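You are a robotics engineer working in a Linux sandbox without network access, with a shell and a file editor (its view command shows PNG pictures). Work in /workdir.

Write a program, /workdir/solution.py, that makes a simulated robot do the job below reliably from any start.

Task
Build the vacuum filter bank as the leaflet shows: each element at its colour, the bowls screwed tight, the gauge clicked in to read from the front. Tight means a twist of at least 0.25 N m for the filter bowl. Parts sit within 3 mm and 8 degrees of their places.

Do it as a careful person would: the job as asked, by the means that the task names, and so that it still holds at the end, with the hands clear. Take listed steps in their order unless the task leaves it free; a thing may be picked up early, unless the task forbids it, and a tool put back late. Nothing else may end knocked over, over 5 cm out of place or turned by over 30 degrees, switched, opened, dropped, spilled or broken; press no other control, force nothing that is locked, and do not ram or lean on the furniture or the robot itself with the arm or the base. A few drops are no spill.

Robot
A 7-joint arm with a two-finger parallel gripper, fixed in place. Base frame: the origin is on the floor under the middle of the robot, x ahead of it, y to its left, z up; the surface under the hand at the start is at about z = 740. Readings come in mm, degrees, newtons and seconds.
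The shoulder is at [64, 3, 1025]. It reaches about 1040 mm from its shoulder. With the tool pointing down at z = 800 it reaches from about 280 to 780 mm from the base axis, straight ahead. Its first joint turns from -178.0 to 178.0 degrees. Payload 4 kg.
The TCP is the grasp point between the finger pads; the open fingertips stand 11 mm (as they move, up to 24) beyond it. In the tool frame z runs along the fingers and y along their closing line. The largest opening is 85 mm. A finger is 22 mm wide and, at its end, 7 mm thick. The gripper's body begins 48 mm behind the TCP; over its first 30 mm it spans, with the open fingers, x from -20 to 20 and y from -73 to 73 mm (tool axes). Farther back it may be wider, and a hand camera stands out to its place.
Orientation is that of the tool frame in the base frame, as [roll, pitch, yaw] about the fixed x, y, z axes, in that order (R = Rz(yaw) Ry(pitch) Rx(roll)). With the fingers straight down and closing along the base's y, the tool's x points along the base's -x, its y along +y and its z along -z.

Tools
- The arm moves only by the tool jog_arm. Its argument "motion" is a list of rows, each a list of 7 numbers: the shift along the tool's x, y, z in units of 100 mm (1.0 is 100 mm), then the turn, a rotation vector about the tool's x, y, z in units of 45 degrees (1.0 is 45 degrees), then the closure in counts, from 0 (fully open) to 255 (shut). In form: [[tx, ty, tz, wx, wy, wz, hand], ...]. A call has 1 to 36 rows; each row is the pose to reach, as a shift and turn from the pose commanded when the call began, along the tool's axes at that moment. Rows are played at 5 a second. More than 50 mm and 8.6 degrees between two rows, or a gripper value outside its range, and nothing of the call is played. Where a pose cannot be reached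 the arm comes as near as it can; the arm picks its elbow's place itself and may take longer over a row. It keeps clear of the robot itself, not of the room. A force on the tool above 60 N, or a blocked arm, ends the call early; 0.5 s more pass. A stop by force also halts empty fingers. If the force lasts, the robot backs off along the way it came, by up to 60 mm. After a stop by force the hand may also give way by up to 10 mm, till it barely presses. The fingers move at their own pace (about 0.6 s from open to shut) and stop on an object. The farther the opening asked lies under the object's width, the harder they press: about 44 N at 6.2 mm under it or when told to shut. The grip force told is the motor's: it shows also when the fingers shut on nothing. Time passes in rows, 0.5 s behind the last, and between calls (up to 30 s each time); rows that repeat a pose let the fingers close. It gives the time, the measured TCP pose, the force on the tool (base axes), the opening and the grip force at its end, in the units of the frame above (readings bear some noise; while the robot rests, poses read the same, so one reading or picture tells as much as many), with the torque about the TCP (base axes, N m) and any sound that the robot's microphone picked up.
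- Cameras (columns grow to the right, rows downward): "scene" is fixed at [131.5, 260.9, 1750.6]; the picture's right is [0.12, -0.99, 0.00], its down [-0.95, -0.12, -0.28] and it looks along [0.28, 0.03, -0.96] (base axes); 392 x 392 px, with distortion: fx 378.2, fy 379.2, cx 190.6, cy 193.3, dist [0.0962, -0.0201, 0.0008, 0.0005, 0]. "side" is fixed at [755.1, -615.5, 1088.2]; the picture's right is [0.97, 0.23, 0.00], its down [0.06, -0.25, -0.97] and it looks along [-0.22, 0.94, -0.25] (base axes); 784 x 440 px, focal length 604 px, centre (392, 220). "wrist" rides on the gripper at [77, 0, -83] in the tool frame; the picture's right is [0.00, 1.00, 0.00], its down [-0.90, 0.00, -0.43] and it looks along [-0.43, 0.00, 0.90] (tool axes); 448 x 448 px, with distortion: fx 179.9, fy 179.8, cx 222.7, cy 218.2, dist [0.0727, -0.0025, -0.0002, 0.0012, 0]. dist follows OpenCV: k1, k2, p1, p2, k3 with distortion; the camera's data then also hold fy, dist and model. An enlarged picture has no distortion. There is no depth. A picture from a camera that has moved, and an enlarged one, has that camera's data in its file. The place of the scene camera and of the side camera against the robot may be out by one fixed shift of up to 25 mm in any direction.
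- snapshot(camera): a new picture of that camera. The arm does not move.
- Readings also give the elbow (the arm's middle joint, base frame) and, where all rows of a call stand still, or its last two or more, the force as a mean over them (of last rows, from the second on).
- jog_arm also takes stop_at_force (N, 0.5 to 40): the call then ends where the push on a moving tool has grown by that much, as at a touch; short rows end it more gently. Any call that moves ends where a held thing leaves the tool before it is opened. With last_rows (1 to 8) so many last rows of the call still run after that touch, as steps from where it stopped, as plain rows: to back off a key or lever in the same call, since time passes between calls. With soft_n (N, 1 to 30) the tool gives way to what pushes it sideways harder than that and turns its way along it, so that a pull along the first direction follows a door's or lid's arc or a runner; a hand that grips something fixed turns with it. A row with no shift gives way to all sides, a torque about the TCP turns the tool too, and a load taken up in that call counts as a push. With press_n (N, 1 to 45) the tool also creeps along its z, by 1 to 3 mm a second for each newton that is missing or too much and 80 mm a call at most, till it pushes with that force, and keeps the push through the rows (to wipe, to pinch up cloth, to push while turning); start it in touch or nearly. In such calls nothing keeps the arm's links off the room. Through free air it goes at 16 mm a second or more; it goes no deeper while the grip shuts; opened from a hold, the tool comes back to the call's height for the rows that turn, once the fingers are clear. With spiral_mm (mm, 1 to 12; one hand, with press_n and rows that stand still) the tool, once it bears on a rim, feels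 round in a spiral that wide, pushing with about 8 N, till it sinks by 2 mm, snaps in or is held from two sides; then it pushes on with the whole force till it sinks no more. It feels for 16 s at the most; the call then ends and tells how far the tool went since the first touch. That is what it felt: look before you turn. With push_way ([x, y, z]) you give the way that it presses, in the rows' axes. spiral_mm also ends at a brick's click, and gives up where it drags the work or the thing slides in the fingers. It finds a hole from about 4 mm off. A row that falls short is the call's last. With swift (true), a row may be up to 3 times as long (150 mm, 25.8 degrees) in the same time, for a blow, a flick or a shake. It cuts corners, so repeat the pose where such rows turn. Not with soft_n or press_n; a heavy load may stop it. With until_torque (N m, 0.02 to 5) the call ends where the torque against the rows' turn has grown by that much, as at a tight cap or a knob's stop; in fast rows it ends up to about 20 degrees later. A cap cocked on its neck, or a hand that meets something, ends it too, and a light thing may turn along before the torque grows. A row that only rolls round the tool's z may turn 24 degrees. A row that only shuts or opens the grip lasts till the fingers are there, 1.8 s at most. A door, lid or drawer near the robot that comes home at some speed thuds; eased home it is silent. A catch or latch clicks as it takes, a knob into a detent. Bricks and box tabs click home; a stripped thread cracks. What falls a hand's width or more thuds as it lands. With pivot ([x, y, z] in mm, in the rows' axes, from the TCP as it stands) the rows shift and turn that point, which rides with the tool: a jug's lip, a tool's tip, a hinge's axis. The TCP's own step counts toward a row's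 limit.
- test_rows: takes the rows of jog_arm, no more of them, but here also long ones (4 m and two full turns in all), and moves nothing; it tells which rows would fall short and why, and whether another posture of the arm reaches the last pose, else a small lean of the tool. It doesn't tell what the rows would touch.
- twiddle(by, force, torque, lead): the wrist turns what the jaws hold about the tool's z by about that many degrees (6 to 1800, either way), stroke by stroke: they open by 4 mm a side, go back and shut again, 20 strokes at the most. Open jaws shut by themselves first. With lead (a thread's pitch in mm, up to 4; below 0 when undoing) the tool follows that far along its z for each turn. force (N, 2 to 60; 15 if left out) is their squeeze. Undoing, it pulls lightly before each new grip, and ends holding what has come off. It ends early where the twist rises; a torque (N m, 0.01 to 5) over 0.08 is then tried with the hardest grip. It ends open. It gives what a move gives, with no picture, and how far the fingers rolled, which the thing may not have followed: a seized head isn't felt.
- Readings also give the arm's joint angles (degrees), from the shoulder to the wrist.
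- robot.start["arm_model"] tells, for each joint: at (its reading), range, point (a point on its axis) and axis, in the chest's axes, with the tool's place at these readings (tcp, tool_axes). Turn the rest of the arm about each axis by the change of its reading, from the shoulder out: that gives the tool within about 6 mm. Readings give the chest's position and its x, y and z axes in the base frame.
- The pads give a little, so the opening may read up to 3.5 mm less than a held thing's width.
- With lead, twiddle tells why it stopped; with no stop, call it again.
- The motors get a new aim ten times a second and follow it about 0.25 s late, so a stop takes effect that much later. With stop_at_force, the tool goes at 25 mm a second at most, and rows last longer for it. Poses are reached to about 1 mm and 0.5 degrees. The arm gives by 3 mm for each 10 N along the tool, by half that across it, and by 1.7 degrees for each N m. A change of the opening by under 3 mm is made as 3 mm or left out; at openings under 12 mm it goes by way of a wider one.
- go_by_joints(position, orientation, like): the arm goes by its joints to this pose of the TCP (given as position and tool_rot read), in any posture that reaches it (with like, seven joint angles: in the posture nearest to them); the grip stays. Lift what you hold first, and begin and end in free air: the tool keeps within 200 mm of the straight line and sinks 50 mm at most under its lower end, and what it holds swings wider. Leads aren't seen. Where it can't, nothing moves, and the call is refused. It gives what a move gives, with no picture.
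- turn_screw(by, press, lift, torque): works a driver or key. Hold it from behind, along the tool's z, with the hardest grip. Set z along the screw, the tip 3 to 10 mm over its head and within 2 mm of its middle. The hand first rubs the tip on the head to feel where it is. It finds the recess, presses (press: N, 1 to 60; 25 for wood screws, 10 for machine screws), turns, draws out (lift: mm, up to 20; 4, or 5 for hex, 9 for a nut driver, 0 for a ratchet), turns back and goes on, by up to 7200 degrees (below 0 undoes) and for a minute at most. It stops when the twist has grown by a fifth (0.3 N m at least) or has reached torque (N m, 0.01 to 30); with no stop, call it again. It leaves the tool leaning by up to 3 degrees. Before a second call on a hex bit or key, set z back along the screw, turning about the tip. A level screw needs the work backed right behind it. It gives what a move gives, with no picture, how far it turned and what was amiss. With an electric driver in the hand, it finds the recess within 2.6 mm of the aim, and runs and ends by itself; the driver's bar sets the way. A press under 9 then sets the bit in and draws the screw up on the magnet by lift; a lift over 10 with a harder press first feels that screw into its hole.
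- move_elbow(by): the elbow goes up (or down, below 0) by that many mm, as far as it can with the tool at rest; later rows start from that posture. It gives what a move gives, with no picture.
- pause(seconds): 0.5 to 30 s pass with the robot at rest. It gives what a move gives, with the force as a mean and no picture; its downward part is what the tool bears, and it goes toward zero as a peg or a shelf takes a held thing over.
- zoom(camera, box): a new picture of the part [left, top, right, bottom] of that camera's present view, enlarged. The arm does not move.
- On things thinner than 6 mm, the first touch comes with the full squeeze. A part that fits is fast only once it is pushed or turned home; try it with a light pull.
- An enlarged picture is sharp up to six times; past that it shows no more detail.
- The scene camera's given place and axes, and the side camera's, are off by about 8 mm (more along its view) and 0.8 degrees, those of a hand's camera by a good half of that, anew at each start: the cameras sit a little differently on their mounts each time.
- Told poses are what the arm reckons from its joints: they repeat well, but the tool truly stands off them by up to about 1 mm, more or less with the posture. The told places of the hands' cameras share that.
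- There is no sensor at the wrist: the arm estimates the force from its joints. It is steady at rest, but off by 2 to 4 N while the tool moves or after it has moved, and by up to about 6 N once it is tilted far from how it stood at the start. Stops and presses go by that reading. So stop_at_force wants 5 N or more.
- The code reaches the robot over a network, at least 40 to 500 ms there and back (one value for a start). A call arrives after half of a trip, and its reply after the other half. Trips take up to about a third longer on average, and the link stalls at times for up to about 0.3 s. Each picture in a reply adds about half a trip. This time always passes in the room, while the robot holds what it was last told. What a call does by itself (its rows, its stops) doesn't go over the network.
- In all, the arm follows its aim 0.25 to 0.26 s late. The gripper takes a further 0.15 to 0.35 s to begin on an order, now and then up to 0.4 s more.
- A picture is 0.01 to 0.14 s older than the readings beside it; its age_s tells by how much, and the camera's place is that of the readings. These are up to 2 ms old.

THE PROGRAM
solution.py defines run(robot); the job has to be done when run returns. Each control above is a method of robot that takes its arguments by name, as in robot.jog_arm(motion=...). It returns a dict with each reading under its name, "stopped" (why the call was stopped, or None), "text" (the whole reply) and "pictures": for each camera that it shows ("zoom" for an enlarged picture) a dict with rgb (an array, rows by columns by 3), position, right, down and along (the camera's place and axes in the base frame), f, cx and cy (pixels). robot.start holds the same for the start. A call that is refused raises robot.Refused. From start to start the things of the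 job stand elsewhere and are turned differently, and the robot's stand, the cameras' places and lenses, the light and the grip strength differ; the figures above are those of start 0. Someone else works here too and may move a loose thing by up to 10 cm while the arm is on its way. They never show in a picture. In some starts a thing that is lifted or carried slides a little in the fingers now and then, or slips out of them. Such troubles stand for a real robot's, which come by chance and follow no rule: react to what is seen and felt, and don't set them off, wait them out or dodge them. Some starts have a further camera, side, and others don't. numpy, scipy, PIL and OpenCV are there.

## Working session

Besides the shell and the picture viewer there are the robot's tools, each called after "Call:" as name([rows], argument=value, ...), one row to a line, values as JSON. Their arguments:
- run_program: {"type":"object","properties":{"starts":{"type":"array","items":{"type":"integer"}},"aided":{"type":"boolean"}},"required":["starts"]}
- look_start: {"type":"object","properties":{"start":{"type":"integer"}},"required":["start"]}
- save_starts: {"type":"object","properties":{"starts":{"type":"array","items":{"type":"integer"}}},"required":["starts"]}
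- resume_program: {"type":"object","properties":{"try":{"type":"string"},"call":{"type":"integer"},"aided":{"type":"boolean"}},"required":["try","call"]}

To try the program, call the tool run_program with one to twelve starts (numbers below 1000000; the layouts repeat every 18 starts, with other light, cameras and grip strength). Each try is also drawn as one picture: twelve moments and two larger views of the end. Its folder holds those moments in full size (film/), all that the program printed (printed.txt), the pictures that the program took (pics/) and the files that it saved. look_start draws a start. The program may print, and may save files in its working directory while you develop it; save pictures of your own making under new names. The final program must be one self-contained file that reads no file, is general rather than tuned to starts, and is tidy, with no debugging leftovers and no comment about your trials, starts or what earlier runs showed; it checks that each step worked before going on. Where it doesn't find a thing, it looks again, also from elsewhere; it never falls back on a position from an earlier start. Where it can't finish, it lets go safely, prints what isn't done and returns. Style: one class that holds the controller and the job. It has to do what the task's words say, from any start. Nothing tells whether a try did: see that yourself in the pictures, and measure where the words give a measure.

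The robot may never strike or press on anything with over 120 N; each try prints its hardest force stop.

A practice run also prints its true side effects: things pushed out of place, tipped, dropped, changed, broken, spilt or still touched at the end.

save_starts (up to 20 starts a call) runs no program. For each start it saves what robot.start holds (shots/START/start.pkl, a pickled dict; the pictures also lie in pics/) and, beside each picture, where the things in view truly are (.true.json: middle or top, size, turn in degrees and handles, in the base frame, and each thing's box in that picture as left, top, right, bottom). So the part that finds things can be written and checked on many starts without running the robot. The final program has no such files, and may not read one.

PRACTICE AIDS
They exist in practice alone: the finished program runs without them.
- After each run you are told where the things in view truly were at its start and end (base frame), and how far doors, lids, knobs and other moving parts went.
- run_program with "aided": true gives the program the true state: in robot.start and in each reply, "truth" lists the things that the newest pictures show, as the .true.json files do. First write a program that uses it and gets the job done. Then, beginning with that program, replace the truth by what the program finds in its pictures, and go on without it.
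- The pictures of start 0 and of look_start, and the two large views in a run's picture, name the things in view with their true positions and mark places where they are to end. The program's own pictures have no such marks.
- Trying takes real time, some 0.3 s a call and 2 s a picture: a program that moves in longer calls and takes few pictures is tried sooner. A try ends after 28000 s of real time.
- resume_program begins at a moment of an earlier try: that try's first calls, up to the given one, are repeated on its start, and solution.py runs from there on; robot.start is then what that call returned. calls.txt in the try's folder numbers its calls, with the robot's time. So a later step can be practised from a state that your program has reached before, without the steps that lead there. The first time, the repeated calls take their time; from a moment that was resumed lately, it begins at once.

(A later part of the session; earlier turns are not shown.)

```bash
cd /workdir && cat src/70_job.py src/80_handle.py
```

```text
# ---------------------------------------------------------------- the job

TABLE = make_shape(boxes=[((-1500, -1500, -60), (1500, 1500, 0))])
COLUMN_AND_MAST = make_shape(cylinders=[(0, 0, 150, -1100, -200), (0, 0, 80, -200, 150), (-110, 170, 90, -300, 900)])
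# The bench stands in a corner; in the frame of the board with the ring stands: its top, and the walls with a margin.
BENCH = np.array([(-385.0, -215.0), (1000.0, 600.0)])
WALLS = make_shape(boxes=[((-900, -1200, -700), (-325, 1200, 1200)), ((-900, -1200, -700), (-270, -250, 1200)),
                          ((-900, 560, -700), (1500, 900, 1200))])
CARRY_Z = TABLE_Z + 125.0
SAFE_Z = TABLE_Z + 380.0
SQUINT = -6.0
GIVE = 0.3
PATIENCE = 8
RING_PRESS_OPENING, GAUGE_PRESS_OPENING = 43.5, 30.0
CLICK_FORCE = 28.0
BOWL_TORQUE, LEAST_BOWL_TORQUE, BOWL_PRESS, STROKE = 0.42, 0.32, 9.0, 280.0
PECKS = [(0.0, 0.0)] + [point[:2] for radius, count in ((0.9, 6), (1.8, 10), (0.4, 3), (2.7, 14))
                        for point in circle_points(0, 0, radius, 0, count)]
NEARBY = [(0.0, 0.0)] + [point[:2] for point in circle_points(0, 0, 3.0, 0, 8)]
SURVEY_SPOTS = ([(-330, 10), (330, 10), (0, -10)], [(-480, -40), (-380, 240), (-60, 130)],
                [(380, 240), (560, 0)], [(-280, -170), (280, -170)], [(-540, 90), (-500, 400), (640, 300)])


class FilterBankBuilder:
    """Drives the arm and builds the filter bank.  A step that fails raises RuntimeError and is tried anew."""

    def __init__(self, robot):
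        self.robot = robot
        self.arm = arm_measures(robot.start)
        self.jaws = self.camera_seat = np.eye(4)
        self.heard = ""
        self.note(robot.start)
        self.opening = FULL_OPENING
        self.lens = robot.start["pictures"]["wrist"]
        self.mount = inverse(self.tool) @ told_camera(self.lens)
        self.manifold = self.labels = None
        self.boards, self.fittings, self.leaflet = [], [], []
        self.parts, self.shunned, self.crowded = [], [], []
        self.held = self.around = self.astray = None
        self.manifold_lost = False

    # ------------------------------------------------------------ moving

    def note(self, reply):
        """Take in the readings of a reply; gives why its call was stopped, or None."""
        self.reply = reply
        told = pose(Rotation.from_euler("xyz", reply["tool_rot"], degrees=True).as_matrix(), reply["position"])
        self.tool = told @ self.jaws
        self.width = reply["gripper_width"]
        self.heard += str(reply.get("heard") or "")
        return reply["stopped"]

    def play(self, poses, **options):
        """Take the tool through poses, a row for each; gives why it stopped short, or None."""
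        origin = self.tool
        while poses:
            twists = [twist_of(self.jaws @ inverse(origin) @ T @ inverse(self.jaws)) for T in poses[:36]]
            rows = [[*(move / 100), *(rotation / 45), counts_for(self.opening)] for move, rotation
                    in itertools.takewhile(lambda twist: np.linalg.norm(twist[1]) < 165, twists)]
            stop = self.note(self.robot.jog_arm(motion=np.array(rows).tolist(), **options))
            if self.held and self.width < self.held.grip.width - 5.0:
                part, self.held = self.held, None
                part.pose = self.tool @ part.in_hand
                self.forget(part)
                raise RuntimeError(f"the {part.kind.name} has left the hand")
            if "out of reach" in self.reply["text"]:
                self.shunned.append(poses[-1])
                return "out of reach"
            if stop:
                return stop
            origin, poses = poses[len(rows) - 1], poses[len(rows):]
        return None

    def move(self, *way, step=30.0):
        """A free move along a way that ends at rest.  Fingers that come off a thing they have pressed on are no mishap."""
        stop = self.play(pace([self.tool, *way], step) + [way[-1]] * 2)
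        if stop and "left the tool" in stop and not self.held:
            stop = self.play(pace([self.tool, *way], step) + [way[-1]] * 2)
        if stop:
            raise RuntimeError(f"a move ended early ({stop})")

    def feel(self, target, force=8.0, step=4.0):
        """Move slowly toward a pose; tells whether something was touched on the way."""
        return bool(self.play(pace([self.tool, target], step) + [target], stop_at_force=force))

    def set_jaws(self, opening):
        self.opening = float(np.clip(opening, 0.0, FULL_OPENING))
        return self.play([self.tool] * 2)

    def things(self, but=None):
        """All that the hand has to keep off, as shapes and poses."""
        return self.surroundings() + self.leaflet + self.fixtures() + self.standing(but)

    def surroundings(self):
        walls = [] if self.manifold is None else [(WALLS, self.bench())]
        return [(TABLE, shift(z=TABLE_Z)), (COLUMN_AND_MAST, shift(*self.arm.shoulder))] + walls

    def standing(self, but=None):
        return [(part.kind.shape, part.pose) for part in self.parts if part is not but and part is not self.held]

    def fixtures(self):
        return self.boards + self.fittings + ([] if self.manifold is None else [(MANIFOLD, self.manifold)])

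    def site(self):
        """The manifold's pose, turned so that y points away from the robot whichever way round it stands."""
        return max((self.manifold @ turn(z=yaw) for yaw in range(0, 360, 90)),
                   key=lambda T: T[:3, 1] @ (T[:3, 3] - self.arm.shoulder))

    def bench(self):
        """The pose of the board with the ring stands; till that is found, a guess from the manifold beside it."""
        return next((T for shape, T in self.fittings if shape is RING_STANDS), self.site() @ shift(x=-320.0))

    def bulk(self):
        """The hand and what it holds, as balls in the tool frame."""
        balls = hand_balls(round(self.width))
        if self.held:
            points = apply(self.held.in_hand, self.held.kind.skin)
            balls = np.concatenate([balls, np.column_stack([points, np.zeros(len(points))])])
        return balls

    def easiest(self, poses, costs, room):
        """The number of the best pose, by its cost, the arm's strain and room(number) in mm; None if none will do.

        Poses like one that has failed before come last.
        """
        poses = np.asarray(poses).reshape(-1, 4, 4)
        costs = np.asarray(costs) + postures(self.arm, poses)[1]
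        for T in self.shunned:
            alike = np.einsum("nij,ij->n", poses[:, :3, :3], T[:3, :3]) > 1 + 2 * math.cos(math.radians(28))
            costs += 8.0 * (alike & (np.linalg.norm(poses[:, :3, 3] - T[:3, 3], axis=1) < 100.0))
        best, least = None, np.inf
        for k in np.argsort(costs):
            if costs[k] >= least:
                break
            gap = room(k)
            total = costs[k] + 4.0 * max(0.0, 1.0 - gap / 8.0) ** 2
            if gap > 0 and total < least:
                best, least = k, total
        return best

    def route(self, target):
        """A clear way to a pose: up to the carrying height, round the robot's axis and down."""
        balls, start, end = self.bulk(), stance(self.arm, self.tool), stance(self.arm, target)
        for at, wrist in ((start, self.reply["joint angles"][6]), (end, postures(self.arm, target)[0][0, 6])):
            at[5] = wrist + wrap(at[5] - wrist)
        count = 2 + int(np.abs((end - start) / (3, 30, 30, 8, 8, 8)).max())

        def raised(T, floor):
            return shift(z=max(0.0, floor - (apply(T, balls[:, :3])[:, 2] - balls[:, 3]).min())) @ T

        for floor, inward in ((CARRY_Z, 0), (CARRY_Z, 80), (CARRY_Z, 160), (CARRY_Z + 70, 80), (CARRY_Z + 160, 0)):
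            way = []
            for f in np.linspace(0, 1, count + inward // 20):
                at = start + f * (end - start)
                at[1] = max(at[1] - inward * math.sin(math.pi * f) ** 0.5, min(at[1], 380.0))
                way.append(within_reach(self.arm, raised(stance_pose(self.arm, *at), floor)))
            things = [thing for thing in self.things() if clearance(balls, way[:1], [thing], 3.0) > 2.0]
            if clearance(balls, way, things) >= np.clip(clearance(balls, [way[0], way[-1]], things) - 1.0, 2.0, 15.0):
                return way + [target]
        raise RuntimeError("no clear way")

    def travel(self, target):
        """Go to a pose by a clear way; an empty arm whose shoulder has wound itself round is straightened first."""
        if not self.held and abs(wrap(self.reply["joint angles"][0] - stance(self.arm, self.tool)[0])) > 60.0:
            self.unfold()
        self.move(*self.route(target), step=30.0 if self.held else 42.0)

    def unfold(self):
        """Rise, and bring the arm into its easiest posture with the hand camera on the far side."""
        self.play(pace([self.tool, within_reach(self.arm, shift(z=max(SAFE_Z - self.tool[2, 3], 1.0)) @ self.tool)], 35.0))
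        for bearing in np.clip(stance(self.arm, self.tool)[0], -55.0, 55.0) * np.array([1.0, 0.5, 0.0]):
            target = stance_pose(self.arm, bearing, 420.0, SAFE_Z)
            with contextlib.suppress(self.robot.Refused):
                self.note(self.robot.go_by_joints(position=target[:3, 3].tolist(), orientation=[180.0, 0.0, float(bearing)],
                                                  like=postures(self.arm, target)[0][0].tolist()))
                return

    # ------------------------------------------------------------ looking

    def view_of(self, picture):
        view = make_view(picture, told_camera(picture) @ self.camera_seat)
        view.told = told_camera(picture)
        view.tool = view.camera @ inverse(self.mount)
        view.hand = (hand_shape(self.width), view.tool)
        return view

    def snapshot(self):
        return self.view_of(self.robot.snapshot(camera="wrist")["pictures"]["wrist"])

    def zoom(self, point, size):
        """An enlarged view of the hand camera, size mm wide at the point."""
        x, y, depth = apply(inverse(self.tool @ self.mount), point)
        flat, limit = np.array([x, y]) / depth, min(np.shape(self.lens["rgb"])[:2])
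        middle = (self.lens["cx"], self.lens["cy"]) + self.lens["f"] * flat * (1 + self.lens["dist"][0] * flat @ flat)
        side = int(np.clip(self.lens["f"] * size / depth, limit / 6, limit))
        left, top = (int(v) for v in np.clip(middle - side / 2, 0, limit - side))
        return self.view_of(self.robot.zoom(camera="wrist", box=[left, top, left + side, top + side])["pictures"]["zoom"])

    def look(self, point, size, distance, lean=(0.0, 0.0), spin=0.0):
        """Bring the camera over a point, as near to the given lean and spin as is easy, and take a view."""
        camera = turn(y=SQUINT) @ shift(0, 0, -distance) @ turn(y=-SQUINT) @ shift(*-self.mount[:3, 3])
        frame = shift(*point) @ turn(z=heading(point - self.arm.shoulder))
        changes = np.array(list(itertools.product((0, -15, 15), (0, -12, -24, -36, 12), (0, -30, 30, -60, 60, -90, 90))))
        options = [frame @ turn(*(lean + change[:2])) @ turn(z=spin + change[2]) @ POINT_DOWN @ camera
                   for change in changes]
        around = point + np.array(list(itertools.product((-15, 15), (-15, 15), (0, 15))))
        hidden = [np.any([hidden_by(shape, apply(inverse(T), around), apply(inverse(T) @ option, self.mount[:3, 3]))
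                          for shape, T in self.leaflet] or [[False]], axis=0).mean() for option in options]
        k = self.easiest(options, np.abs(changes) @ (1 / 8, 1 / 8, 1 / 25) + 10.0 * np.array(hidden),
                         lambda k: clearance(self.bulk(), [options[k]], self.things(), 30.0) - 18.0)
        if k is None:
            raise RuntimeError("no place to look from")
        self.travel(options[k])
        return self.zoom(point, size)

    # ------------------------------------------------------------ taking and setting down

    def room(self, poses, openings, part):
        """The gap round the hand in these poses; fixed things, whose places are sure, may come nearer."""
        balls = np.concatenate([hand_balls(round(opening)) for opening in openings])
        fixed = clearance(balls, poses, self.surroundings() + self.fixtures(), 4.0) - 0.3
        return min(clearance(balls, poses, self.leaflet + self.standing(part), 10.0) - 1.5, 3.0 * fixed)

    def plan_grip(self, part):
        """The best grip for a part, or None: along its axis if it can go to its seat so, else one to set it up by."""
        kind, styles, grips = part.kind, grips_for(part.kind), []
        ends = [np.eye(4), kind.other_way] if kind.either_way else [np.eye(4)]
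        spins = [turn(z=heading(part.pose[2, :3]) + spin) for spin in range(0, 360, 15)]
        for spin, end, (style, grip) in itertools.product(spins, ends, enumerate(styles)):
            grip = Record(**{**vars(grip), "pose": spin @ end @ grip.pose, "direct": grip.lean == 0, "style": style})
            tool = part.pose @ grip.pose
            if slant(tool) > STEEPEST or abs(tool[2, 1]) > (0.8 if grip.direct else 0.52):
                continue
            if grip.direct and kind is GAUGE:
                grip.direct = part.dial_read and self.seating(part, grip, inverse(grip.pose), SOCKET) is not None
            if not grip.direct:
                grip.cost += 12.0 + (grip.lean / 50) ** 2 if grip.lean < STEEPEST else 24.0 + ((grip.lean - 90) / 50) ** 2
                grip.cost += 20.0 * tool[2, 1] ** 2
            grip.cost += (slant(tool) / 40) ** 2
            grips.append(grip)
        tools = [part.pose @ grip.pose for grip in grips]

        @functools.lru_cache(maxsize=None)
        def can_set_down(style):
            return self.staging(part, styles[style], facing_hand(kind, inverse(styles[style].pose))) is not None

        def room(k):
            grip, opening = grips[k], grips[k].width + grips[k].play
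            way = [tools[k] @ shift(z=-back) for back in (grip.slack, 15, 30, 50, APPROACH)] + [shift(z=40) @ tools[k]]
            gap = self.room(way[:1], [opening, grip.width], part)
            if gap <= 0 or (kind is not RING and clearance(hand_balls(round(opening)), way[:1], [(kind.shape, part.pose)]) < 1):
                return 0.0
            gap = min(gap, self.room(way[1:], [opening], part))
            return gap if gap > 0 and (grip.direct or can_set_down(grip.style)) else 0.0

        strain = postures(self.arm, [tool @ shift(z=-APPROACH) for tool in tools])[1]
        k = self.easiest(tools, [grip.cost for grip in grips] + 0.3 * strain, room)
        return None if k is None else grips[k]

    def make_way(self, part):
        """Set aside the loose neighbour that keeps the hand from a part; if there is none, forget the part."""
        known = self.parts
        gaps = [(clearance(part.kind.balls, [part.pose], [(other.kind.shape, other.pose)], 80.0), other) for other in known
                if other is not part and not other.placed and other.kind is not RING]
        near = [other for gap, other in sorted(gaps, key=lambda pair: pair[0]) if gap < 80.0]
        self.parts = [other for other in known if not any(other is neighbour for neighbour in near)]
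        helps = bool(near) and self.plan_grip(part) is not None
        self.parts = known
        for other in near if helps else ():
            grip = self.plan_grip(other)
            if grip is not None:
                self.crowded.append(middle_of(part.kind, part.pose))
                self.pick(other, grip)
                self.set_down()
                return
        self.forget(part)
        raise RuntimeError(f"no way to take the {part.kind.name}")

    def pick(self, part, grip):
        """Take a part and lift it clear."""
        kind = part.kind
        self.opening = grip.width + grip.play
        self.travel(part.pose @ grip.pose @ shift(z=-APPROACH))
        self.confirm(part, self.zoom(middle_of(kind, part.pose), kind.size + 65.0))
        grasp = part.pose @ grip.pose
        self.around = self.opening
        if self.feel(grasp @ shift(z=-22.0)) or self.feel(grasp):
            self.shunned.append(grasp)
            self.forget(part)
            raise RuntimeError(f"the hand met something on its way to the {kind.name}")
        self.set_jaws(grip.width - SQUEEZE)
        if abs(self.width - grip.width + 1.0) > 4.0:
            self.shunned.append(grasp)
            self.forget(part)
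            raise RuntimeError(f"the jaws did not shut on the {kind.name}")
        self.note_hold(part, grip)
        self.held, self.around = part, None
        if self.feel(shift(z=25.0) @ self.tool, force=15.0):
            raise RuntimeError(f"the {kind.name} did not come up")

    def note_hold(self, part, grip):
        """Measure how a part sits in the shut jaws while it still rests at its known height."""
        kind = part.kind
        view = self.zoom(middle_of(kind, part.pose), HOLD_VIEW)
        centring = middle_of(kind, inverse(grip.pose))[1] - middle_of(kind, inverse(view.tool) @ part.pose)[1]
        T = shift(*(centring * view.tool[:3, 1])) @ part.pose
        T = fit(kind.shape, T, [view], (1, 1, 0.02, 0.02, 0.02, 0.02), (1.5, 1, 0.7, 0.5), self.blockers(but=part))
        part.grip, part.in_hand = grip, facing_hand(kind, inverse(view.tool) @ T)
        part.support = part_support(kind, T, view, [view.hand], 0.35)

    def confirm(self, part, view):
        """Refine a part's place by a view from the hand's way to it; if it is no longer there, forget it."""
        support, T = shifted_to_fit(part.kind, part.pose, view, self.blockers(but=part), NEARBY)
        if support < max(0.33, 0.5 * part.support):
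            self.forget(part)
            raise RuntimeError(f"the {part.kind.name} is not where it was")
        part.pose = T

    def check_hold(self, view):
        """Measure how the held part sits in the jaws, between which it may have slid or swung."""
        part, kind = self.held, self.held.kind
        view = Record(**{**vars(view), "camera": self.mount, "hand": (view.hand[0], np.eye(4))})
        fingers, pads = [view.hand], np.array([0.0, 0.0, tip_reach(part.grip.width) - 6.0])
        down, results = view.tool[:3, :3].T @ -UP * (1, 0, 1), []
        for spread, swings, doubt in RING_SLIPS if kind is RING else SLIPS:
            for slide, swing in itertools.product((0, 3, 7, 12), swings):
                T = shift(*(pads + slide * down)) @ turn(y=swing) @ shift(*-pads) @ part.in_hand
                T = fit(kind.shape, T, [view], spread, (2.5, 1.5, 1, 0.7, 0.5), lambda _: fingers, apply(inverse(T), pads))
                results.append((part_support(kind, T, view, fingers, 0.35) - doubt - 0.03 * bool(slide or swing), T))
        support, T = max(results, key=lambda result: result[0])
        if support < np.clip(0.7 * part.support, 0.22, 0.35):
            raise RuntimeError(f"the {kind.name} is not seen in the hand")
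        dial = read_dial(T, view) if kind is GAUGE else None
        part.in_hand = T if dial is None else dial
        return support

    def seating(self, part, grip, in_hand, station):
        """The best tool pose that has a part at its seat on the manifold, or None; a held gauge has to face the front."""
        home = self.manifold @ seat_of(part.kind, station)
        spins = [0] if part.kind is GAUGE and not part.placed else range(0, 360, 15)
        tools = [home @ turn(z=spin) @ inverse(in_hand) for spin in spins]
        aside = [np.linalg.norm((apply(tool, self.mount[:3, 3]) - apply(self.site(), (0, -60, 0)))[:2]) / 60
                 for tool in tools]
        k = self.easiest(tools, aside, lambda k: self.room(
            [shift(z=grip.short + up) @ tools[k] @ shift(z=-grip.slack) for up in (3, 20, 45)], [grip.width + grip.play], part))
        return None if k is None else tools[k]

    def free_spots(self, part, radius):
        """Level spots in easy reach, among the fixed things, with room for a part and the fingers; the best first."""
        corners = np.concatenate([apply(T, [(x, y, 0) for x in shape.bounds[:, 0] for y in shape.bounds[:, 1]])
                                  for shape, T in self.fixtures()] + [[T[:3, 3]] for _, T in self.leaflet])
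        known = cv2.convexHull(corners[:, :2].astype(np.float32))
        spots = apply(self.site(), list(itertools.product(range(-465, 466, 15), range(-165, 181, 15), [0])))
        rims = spots[:, None] + circle_points(0, 0, radius + 8.0, 0, 12)
        heights = ground(rims.reshape(-1, 3), self.fixtures()).reshape(len(spots), -1)
        spots[:, 2], reach = heights[:, 0], np.linalg.norm((spots - self.arm.shoulder)[:, :2], axis=1)
        gaps = np.min([shape_distance(shape, apply(inverse(T), spots + 6.0 * UP)) - radius + 20.0 * (things is self.fittings)
                       for things in (self.fittings, self.leaflet + self.standing(part) + [(MANIFOLD, self.manifold)])
                       for shape, T in things], axis=0)
        free = (np.ptp(heights, axis=1) < 0.5) & (spots[:, 2] < TABLE_Z + 10) & (np.abs(reach - 500) < 165) & (gaps > 28)
        costs = ((reach - 500) / 120) ** 2 + 40.0 / gaps.clip(1, 60) + np.linalg.norm(spots - part.pose[:3, 3], axis=1) / 250
        chosen = []
        for k in np.flatnonzero(free)[np.argsort(costs[free])]:
            if (len(chosen) < 25 and cv2.pointPolygonTest(known, spots[k, :2], True) > radius / 2
                    and all(np.linalg.norm(spots[k] - spot) > 35.0 for spot, _ in chosen)
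                    and all(np.linalg.norm((spots[k] - spot)[:2]) > 70.0 for spot in self.crowded)):
                chosen.append((spots[k], costs[k]))
        return chosen

    def staging(self, part, grip, in_hand):
        """The best tool pose that sets a held part down within easy reach, or None.

        The part is stood up if the grip allows it, else laid so that its top does not point away from the robot.
        """
        kind = part.kind
        lying = angle_between(in_hand[:3, 2], -UP) > STEEPEST + 6
        base = presenting(kind, in_hand, lying)
        choices = list(itertools.product(self.free_spots(part, max(kind.width, kind.height * lying) / 2), range(0, 360, 20)))
        tools = [shift(*spot) @ turn(z=spin) @ base for (spot, _), spin in choices]
        if not tools:
            return None

        def room(k):
            way = [shift(z=up) @ tools[k] for up in (0, 30, 60)] + [tools[k] @ shift(z=-back) for back in (25, 50)]
            return self.room(way, [grip.width + grip.play], part)

        outward = np.array([(tool @ in_hand)[:3, 2] @ unit(tool[:3, 3] - self.arm.shoulder) for tool in tools])
        k = self.easiest(tools, [cost for (_, cost), _ in choices] + 6.0 * lying * np.maximum(outward, 0.0), room)
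        return None if k is None else tools[k]

    def set_down(self):
        """Set the held part on a free spot, and find it there."""
        part, kind = self.held, self.held.kind
        tool = self.staging(part, part.grip, part.in_hand)
        if tool is None:
            raise RuntimeError(f"no place to set the {kind.name} down")
        self.travel(shift(z=75.0) @ tool)
        planned = tool @ part.in_hand
        with contextlib.suppress(RuntimeError):
            self.check_hold(self.zoom(apply(self.tool, middle_of(kind, part.in_hand)), HOLD_VIEW))
        tool = planned @ turn(z=heading((inverse(planned) @ tool @ part.in_hand)[:3, 0])) @ inverse(part.in_hand)
        self.move(shift(z=72.0) @ tool)
        if self.feel(shift(z=9.0) @ tool, step=5.0):
            self.crowded.append(planned[:3, 3])
            raise RuntimeError(f"something is in the way of setting the {kind.name} down")
        self.feel(shift(z=-4.0) @ tool, force=6.0, step=1.5)
        self.let_go()
        self.forget(part)
        return self.examine(kind, middle_of(kind, planned))

    def leave(self, station=None):
        """Count the held part as standing where the hand has it, or as placed at a station."""
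        part, self.held = self.held, None
        part.pose = self.tool @ part.in_hand
        if station is not None:
            part.pose, part.placed, part.station = self.manifold @ seat_of(part.kind, station), True, station

    def let_go(self, station=None):
        """Open the jaws and draw the fingers back."""
        part = self.held
        self.leave(station)
        self.set_jaws(part.grip.width + part.grip.play)
        self.move(self.tool @ shift(z=-50.0), step=12.0)
```

```bash
cd /workdir && cat src/85_fit.py src/90_run.py
```

```text
    # ------------------------------------------------------------ fitting parts

    def move_manifold(self, T):
        """Take a new pose for the manifold; the parts on it go along."""
        for part in self.parts:
            if part.placed:
                part.pose = T @ inverse(self.manifold) @ part.pose
        self.manifold = T

    def in_view(self, view, but=None):
        """The hand, what it holds and the parts, as they may hide things in a view."""
        held = [(self.held.kind.shape, view.tool @ self.held.in_hand)] if self.held else []
        return [view.hand] + held + self.standing(but)

    def track_manifold(self, view):
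        """Refine the manifold's pose by a close view."""
        blockers = self.in_view(view)
        T = fit(MANIFOLD, self.manifold, [view], (2, 2, 1.5, 0.01, 0.01, 0.5), (4, 3, 2, 1.5, 1, 0.7, 0.6), lambda _: blockers)
        match = match_edges(MANIFOLD, T, view, blockers, 0.6)
        support = 0.0 if match is None else float(np.mean(match.weights))
        self.manifold_lost = support < 0.55
        if self.manifold_lost:
            raise RuntimeError("the manifold is not where it was")
        self.move_manifold(T)
        return support

    def regain_manifold(self):
        """Find the manifold anew, near where it stood."""
        for lean, spin in (((0, 0), 0), ((0, -20), 60), ((0, -20), -60)):
            view = self.look(apply(self.manifold, (0, 0, BAR_TOP)), 480.0, 330.0, lean, spin)
            T = find_manifold(view, 0.4)
            if T is not None:
                self.move_manifold(T)
                self.track_manifold(self.look(apply(T, (0, 0, BAR_TOP)), 290.0, 240.0))
                return
        raise RuntimeError("the manifold is not to be seen")

    def measure(self, part, view):
        """The pose of a part on the manifold, as a view shows it; None if it is not at its seat."""
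        kind, blockers = part.kind, self.in_view(view, but=part) + [(MANIFOLD, self.manifold)] * (part.kind is RING)
        home = self.manifold @ seat_of(kind, part.station)
        poses = [fit(kind.shape, shift(z=rise) @ home, [view], (0.3, 0.3, 3, 2, 2, 0.01), (1.5, 1, 0.7, 0.5), lambda _: blockers)
                 for rise in (0, 2.5, 5)]
        supports = [part_support(kind, T, view, blockers) for T in poses]
        T = poses[int(np.argmax(supports - np.array([0, 0.04, 0.04])))]
        return T if max(supports) > 0.38 and at_home(kind, home, T) else None

    def inspect(self, part):
        """Look at a part that the hand has just let go of; tells whether it is at its seat."""
        view = self.zoom(middle_of(part.kind, part.pose), HOLD_VIEW)
        self.track_manifold(view)
        return self.measure(part, view) is not None

    def verify(self, part):
        """Whether a placed part is at its seat, and the gauge reads from the front, seen from up to three sides."""
        for lean in ((0, -20), (25, -10), (-25, -10)):
            view = self.look(middle_of(part.kind, part.pose), HOLD_VIEW, 220.0, lean)
            self.track_manifold(view)
            T = self.measure(part, view)
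            if T is not None and part.kind is GAUGE:
                T = read_dial(T, view)
            if T is not None and abs(heading((inverse(self.manifold) @ T)[:3, 0])) < 8.0:
                return True
        return False

    def line_up(self, station):
        """Bring the held part over its seat, by sight; gives the tool pose that has it home."""
        part, kind = self.held, self.held.kind
        seat, lift = seat_of(kind, station), shift(z=kind.hover - kind.seat)
        tool = self.seating(part, part.grip, part.in_hand, station)
        if tool is None:
            raise RuntimeError(f"no room to put the {kind.name} in")
        self.travel(shift(z=max(kind.hover, CARRY_Z - TABLE_Z) - kind.seat) @ tool)
        for _ in range(4):
            view = self.zoom(apply(self.tool, middle_of(kind, part.in_hand)), HOLD_VIEW)
            self.check_hold(view)
            self.track_manifold(view)
            home, held = self.manifold @ seat, view.tool @ part.in_hand
            if kind is ELEMENT:
                home = shift(*self.tube_offset(station, view)) @ home
            if kind is not GAUGE:
                home = home @ turn(z=heading((inverse(home) @ held)[:3, 0]))
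            off, swing = twist_of(inverse(lift @ home) @ held)
            if np.hypot(*off[:2]) < 3.0 and np.linalg.norm(swing) < 1.5 and abs(off[2]) < 5.0:
                return shift(*(home[:3, 3] - held[:3, 3])) @ self.tool
            self.move(lift @ home @ inverse(part.in_hand))
        raise RuntimeError(f"the {kind.name} does not keep its place in the hand")

    def tube_offset(self, station, view):
        """How far the top of a station's core tube, which has some play, stands off the spigot's axis."""
        tube = self.fitted(TUBE, station)
        T = self.measure(tube, view)
        if T is None and self.held.mishaps < 2:
            tube.done = False
            raise RuntimeError("the core tube is not seen on its spigot")
        return np.zeros(2) if T is None else (apply(T, TUBE.height * UP) - tube.pose[:3, 3])[:2]

    def lower(self, tool):
        """Lower the held part over or into its mate, searching for the hole where it lands on the rim."""
        kind = self.held.kind
        rim = kind.entry - kind.seat

        def height():
            return self.tool[2, 3] - tool[2, 3]

        def sink(force):
            return self.feel(shift(z=-2.5 - height()) @ self.tool, force, 2.0)

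        self.move(shift(z=kind.hover - kind.seat - 5.0) @ tool)
        if self.feel(shift(z=rim + 5.0) @ tool, step=5.0):
            raise RuntimeError(f"the {kind.name} met something over its seat")
        for count, offset in enumerate(PECKS if kind is ELEMENT else PECKS[:2]):
            if count:
                self.move(shift(*offset, rim + 3.5) @ tool)
            sink(6.0)
            if kind.lands < height() < rim - 5.0:
                sink(12.0)
            elif height() > kind.lands and kind is not ELEMENT:
                self.play([self.tool] * 2, press_n=5.0, spiral_mm=4.0)
                if kind.lands < height() < rim - 2.0:
                    sink(8.0)
            if height() <= kind.lands:
                return
            if height() < rim - 1.0:
                self.move(shift(z=rim + 3.5 - height()) @ self.tool, step=10.0)
        raise RuntimeError(f"the {kind.name} does not go in")

    def ease_off(self):
        """Stop leaning on what the tool has pushed."""
        if self.reply["force"][2] > 5.0:
            self.play([shift(z=GIVE * self.reply["force"][2]) @ self.tool] * 2)

    def insert(self, station):
        """Put the held part onto its seat and let go of it; the hand stays round a bowl."""
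        part, kind = self.held, self.held.kind
        tool, self.heard = self.line_up(station), ""
        if kind is RING:
            self.move(shift(z=RING.hover - RING.seat - 5.0) @ tool)
            self.feel(shift(z=part.grip.short) @ tool, step=3.5)
        else:
            self.lower(tool)
            if kind is GAUGE:
                self.feel(shift(z=-2.5 - GIVE * CLICK_FORCE) @ self.tool, CLICK_FORCE, 1.0)
            self.ease_off()
        if kind is BOWL:
            self.leave(station)
            self.around, part.turned = BOWL.width + JAW_PLAY, 0.0
        else:
            self.let_go(station)

    def hover_over(self, part):
        """Bring the hand back over a placed part, as it stood when it had let go of it."""
        tool = self.seating(part, part.grip, part.in_hand, part.station)
        if tool is None:
            raise RuntimeError(f"no room over the {part.kind.name}")
        self.travel(shift(z=part.grip.short + 55.0) @ tool)
        self.track_manifold(self.zoom(middle_of(part.kind, part.pose), HOLD_VIEW))

    def press(self, part, opening, force, roll=0.0):
        """Push a part home with the tips of the fingers on two sides of its top, the hand rolled by that much."""
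        top = apply(part.pose, part.kind.height * UP)
        tool = shift(*top) @ shift(z=tip_reach(opening)) @ turn(z=heading(self.tool[:3, 0]) + roll) @ POINT_DOWN
        self.opening = opening
        self.move(shift(z=45.0) @ tool)
        self.move(shift(z=24.0) @ tool)
        self.feel(shift(z=-2.0 - GIVE * force) @ tool, force, 2.5)
        self.ease_off()
        self.move(shift(z=50.0) @ tool)

    def secure_ring(self, ring):
        """Press a ring down onto the shoulder of its boss, if need be crosswise too."""
        for roll in (0.0, -90.0):
            self.press(ring, RING_PRESS_OPENING, 10.0, roll * np.sign(self.reply["joint angles"][6]))
            if self.inspect(ring):
                return True
        return self.verify(ring)

    def secure_gauge(self, gauge):
        """Push the gauge on till it has clicked."""
        for force in (34.0, 40.0):
            if "snap" not in self.heard:
                self.press(gauge, GAUGE_PRESS_OPENING, force)
        return "snap" in self.heard and (self.inspect(gauge) or self.verify(gauge))

    def regrip(self, bowl, spin):
        """Open, roll the hand back to a spin and take the bowl anew."""
        height = bowl_grip_height(bowl.turned)
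        bearing, wrist = stance(self.arm, bowl.pose)[0], self.reply["joint angles"][6]
        now = wrist + wrap(stance(self.arm, self.tool)[5] - wrist)
        way = [shift(*apply(bowl.pose, height * UP)) @ turn(z=bearing + angle) @ POINT_DOWN
               for angle in np.linspace(now, spin, 2 + int(abs(spin - now) / 22.0))]
        self.set_jaws(BOWL.width + JAW_PLAY)
        if self.play(way + way[-1:], swift=True):
            raise RuntimeError("the hand cannot roll back round the bowl")
        self.set_jaws(BOWL.width - SQUEEZE)

    def twist(self, bowl, by, step):
        """Turn the gripped bowl clockwise, pressing it down so that the manifold stays put.

        Well past the end of the thread a lower twist counts, as a weak grip slips early.
        Gives how far it turned and whether the twist stopped it.
        """
        start = self.tool
        way = [start @ turn(z=angle) for angle in np.linspace(0, by, 1 + math.ceil(by / step))[1:]]
        torque = BOWL_TORQUE if bowl.turned < THREAD_TURN + STROKE else LEAST_BOWL_TORQUE
        stop = self.play(way, press_n=BOWL_PRESS, until_torque=torque)
        if stop and "torque" not in stop:
            raise RuntimeError(f"the hand cannot turn the bowl ({stop})")
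        return (heading(start[:3, 0]) - heading(self.tool[:3, 0]) + 30.0) % 360.0 - 30.0, bool(stop)

    def screw_down(self, bowl):
        """Screw a bowl on, slowly toward the end; tells whether it has come to withstand the twist twice."""
        left, held_firm = 0.0, False
        while bowl.turned < THREAD_TURN + 3 * STROKE:
            if left < 30.0:
                self.regrip(bowl, STROKE / 2)
                left = STROKE
            elif held_firm:
                self.set_jaws(BOWL.width + 4.0)
                self.set_jaws(BOWL.width - SQUEEZE)
            easy = THREAD_TURN - 100.0 - bowl.turned
            by, step = (min(left, easy), 8.0) if easy > 20.0 and not held_firm else (min(left, 100.0), 3.0)
            angle, stopped = self.twist(bowl, by, step)
            if stopped and held_firm and angle < 12.0:
                return True
            bowl.turned, left, held_firm = bowl.turned + angle, left - angle, stopped
        return False

    def secure_bowl(self, bowl):
        """Screw a bowl tight; one that jams early is taken off again."""
        if self.around is None:
            self.around = BOWL.width + JAW_PLAY
            self.set_jaws(self.around)
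            if self.feel(shift(*apply(bowl.pose, bowl_grip_height(bowl.turned) * UP) - self.tool[:3, 3]) @ self.tool):
                raise RuntimeError("the hand does not go round the filter bowl")
        tight = self.screw_down(bowl)
        if tight and bowl.turned < THREAD_TURN - 360.0:
            self.note(self.robot.twiddle(by=-(bowl.turned + 360.0), force=40.0, lead=-THREAD_PITCH))
            if self.width < BOWL.width + 2.0:
                bowl.placed, bowl.station, self.held, self.around = False, None, bowl, None
                raise RuntimeError("the filter bowl has jammed on its thread")
            tight = False
        self.set_jaws(BOWL.width + JAW_PLAY)
        self.move(shift(z=55.0) @ self.tool, step=12.0)
        self.around = None
        return tight

    def secure(self, part):
        """With the hand at a placed part: make it fast, if it needs that; tells whether it is home."""
        if part.kind in (TUBE, ELEMENT):
            return self.inspect(part) or self.verify(part)
        return (self.secure_ring if part.kind is RING else self.secure_bowl if part.kind is BOWL else self.secure_gauge)(part)

    # ------------------------------------------------------------ the whole job

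    def fitted(self, kind, station):
        return next((part for part in self.parts if part.placed and part.kind is kind and part.station == station), None)

    def open_seats(self):
        """The seats still to fill, as (kind, station), in the leaflet's order."""
        return [(kind, station) for kind in KINDS for station in ([SOCKET] if kind is GAUGE else range(len(STATIONS)))
                if not (self.fitted(kind, station) and self.fitted(kind, station).done)]

    def candidates(self, kind, station):
        """The loose parts that suit a seat, the handiest first."""
        return sorted((part for part in self.parts if not part.placed and part.kind is kind and part.station in (None, station)),
                      key=lambda part: (part.mishaps, part.pose[2, 2] < 0.99))

    def seek(self, kind, station):
        """A loose part for a seat, or None if it turns out to be filled.

        What has gone astray is looked for first; if that does not help, all loose things are looked for anew.
        """
        if self.astray is not None or not self.candidates(kind, station):
            self.survey()
        if not self.candidates(kind, station) and not self.fitted(kind, station):
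            self.parts, self.boards, self.fittings = [part for part in self.parts if part.placed], [], []
            self.survey(thorough=True)
        if self.fitted(kind, station):
            return None
        if not self.candidates(kind, station):
            raise RuntimeError(f"no {kind.name} is to be seen")
        return self.candidates(kind, station)[0]

    def fetch(self, kind, station):
        """Get a part for a seat into the hand, along its axis; one that lies or is far off is set up first."""
        part = self.held
        if part and (part.mishaps > 1 or not part.grip.direct or not any(part is p for p in self.candidates(kind, station))):
            self.set_down()
        part = self.held
        for _ in range(6):
            part = part or self.seek(kind, station)
            if self.held or not part:
                return
            part.mishaps += 1
            grip = self.plan_grip(part)
            if grip is None:
                self.make_way(part)
                continue
            self.pick(part, grip)
            part.mishaps = 0
            if not grip.direct:
                part = self.set_down()
        if not self.held:
            raise RuntimeError(f"the {kind.name} does not come to stand within reach")

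    def install(self, kind, station):
        """Fill a seat, or go on with the part that is on it."""
        if self.manifold_lost:
            self.regain_manifold()
        part = self.fitted(kind, station)
        if part and kind in (TUBE, ELEMENT):
            part.done = self.verify(part)
        elif part:
            self.hover_over(part)
            part.done = self.secure(part)
        else:
            self.fetch(kind, station)
            part = self.held
            if not part:
                return
            part.mishaps += 1
            self.insert(station)
            part.done = self.secure(part)
        if not part.done:
            self.forget(part)
            raise RuntimeError(f"the {kind.name} is not home")

    def recover(self):
        """After a step has failed: draw the hand back, and straighten the arm where it could not reach."""
        cramped = "out of reach" in self.reply["text"]
        if self.around is not None:
            opening, self.around = self.around, None
            self.set_jaws(opening)
            self.play(pace([self.tool, self.tool @ shift(z=-60.0)], 12.0))
        rise = CARRY_Z - apply(self.tool, self.bulk()[:, :3])[:, 2].min()
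        if rise > 1.0:
            self.play(pace([self.tool, within_reach(self.arm, shift(z=rise) @ self.tool)], 12.0))
        if cramped:
            self.unfold()

    def persist(self, step, *arguments, tries=1):
        """Try a step; each time it fails, say why and get ready to try again.  Tells whether it worked."""
        for _ in range(tries):
            try:
                step(*arguments)
                return True
            except (RuntimeError, ValueError, self.robot.Refused) as trouble:
                print(f"trouble: {trouble}")
            try:
                self.recover()
            except (RuntimeError, ValueError, self.robot.Refused) as trouble:
                print(f"trouble in backing off: {trouble}")
        return False

    def review(self):
        """Look over the finished bank; what is not at its seat counts as not done."""
        for part in self.parts:
            if part.kind in (BOWL, GAUGE) and part.done:
                part.done = self.verify(part)

    def build(self):
        """Do the job; gives the seats that are left open."""
        for step in (self.unfold, self.locate_manifold, self.calibrate_camera, self.calibrate_jaws, self.locate_leaflet):
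            if not self.persist(step, tries=3):
                return self.open_seats()
        self.persist(self.survey)
        failures = collections.Counter()
        while self.open_seats():
            kind = self.open_seats()[0][0]
            station = min((station for other, station in self.open_seats() if other is kind),
                          key=lambda station: failures[kind.name, station] // 3)
            if failures[kind.name, station] >= PATIENCE:
                return self.open_seats()
            self.persist(self.install, kind, station)
            failures[kind.name, station] += 1
        self.persist(self.review)
        return self.open_seats()

    def finish(self):
        """Put down what the hand still holds, and take it clear of the work."""
        if self.held and not self.persist(self.set_down) and self.held:
            self.persist(self.drop_off)
        self.persist(lambda: self.move(within_reach(self.arm, shift(z=max(SAFE_Z - 100.0 - self.tool[2, 3], 1.0)) @ self.tool)))

    def drop_off(self):
        """Let the held part down on whatever is under it."""
        self.feel(shift(z=TABLE_Z - self.tool[2, 3]) @ self.tool, 6.0, 3.0)
        self.let_go()


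def run(robot):
    builder = FilterBankBuilder(robot)
    undone = builder.build()
    builder.finish()
    for kind, station in undone:
        print(f"not done: the {kind.name}" + ("" if kind is GAUGE else f" of station {station + 1}"))
    if not undone:
        print("the filter bank is built")
```

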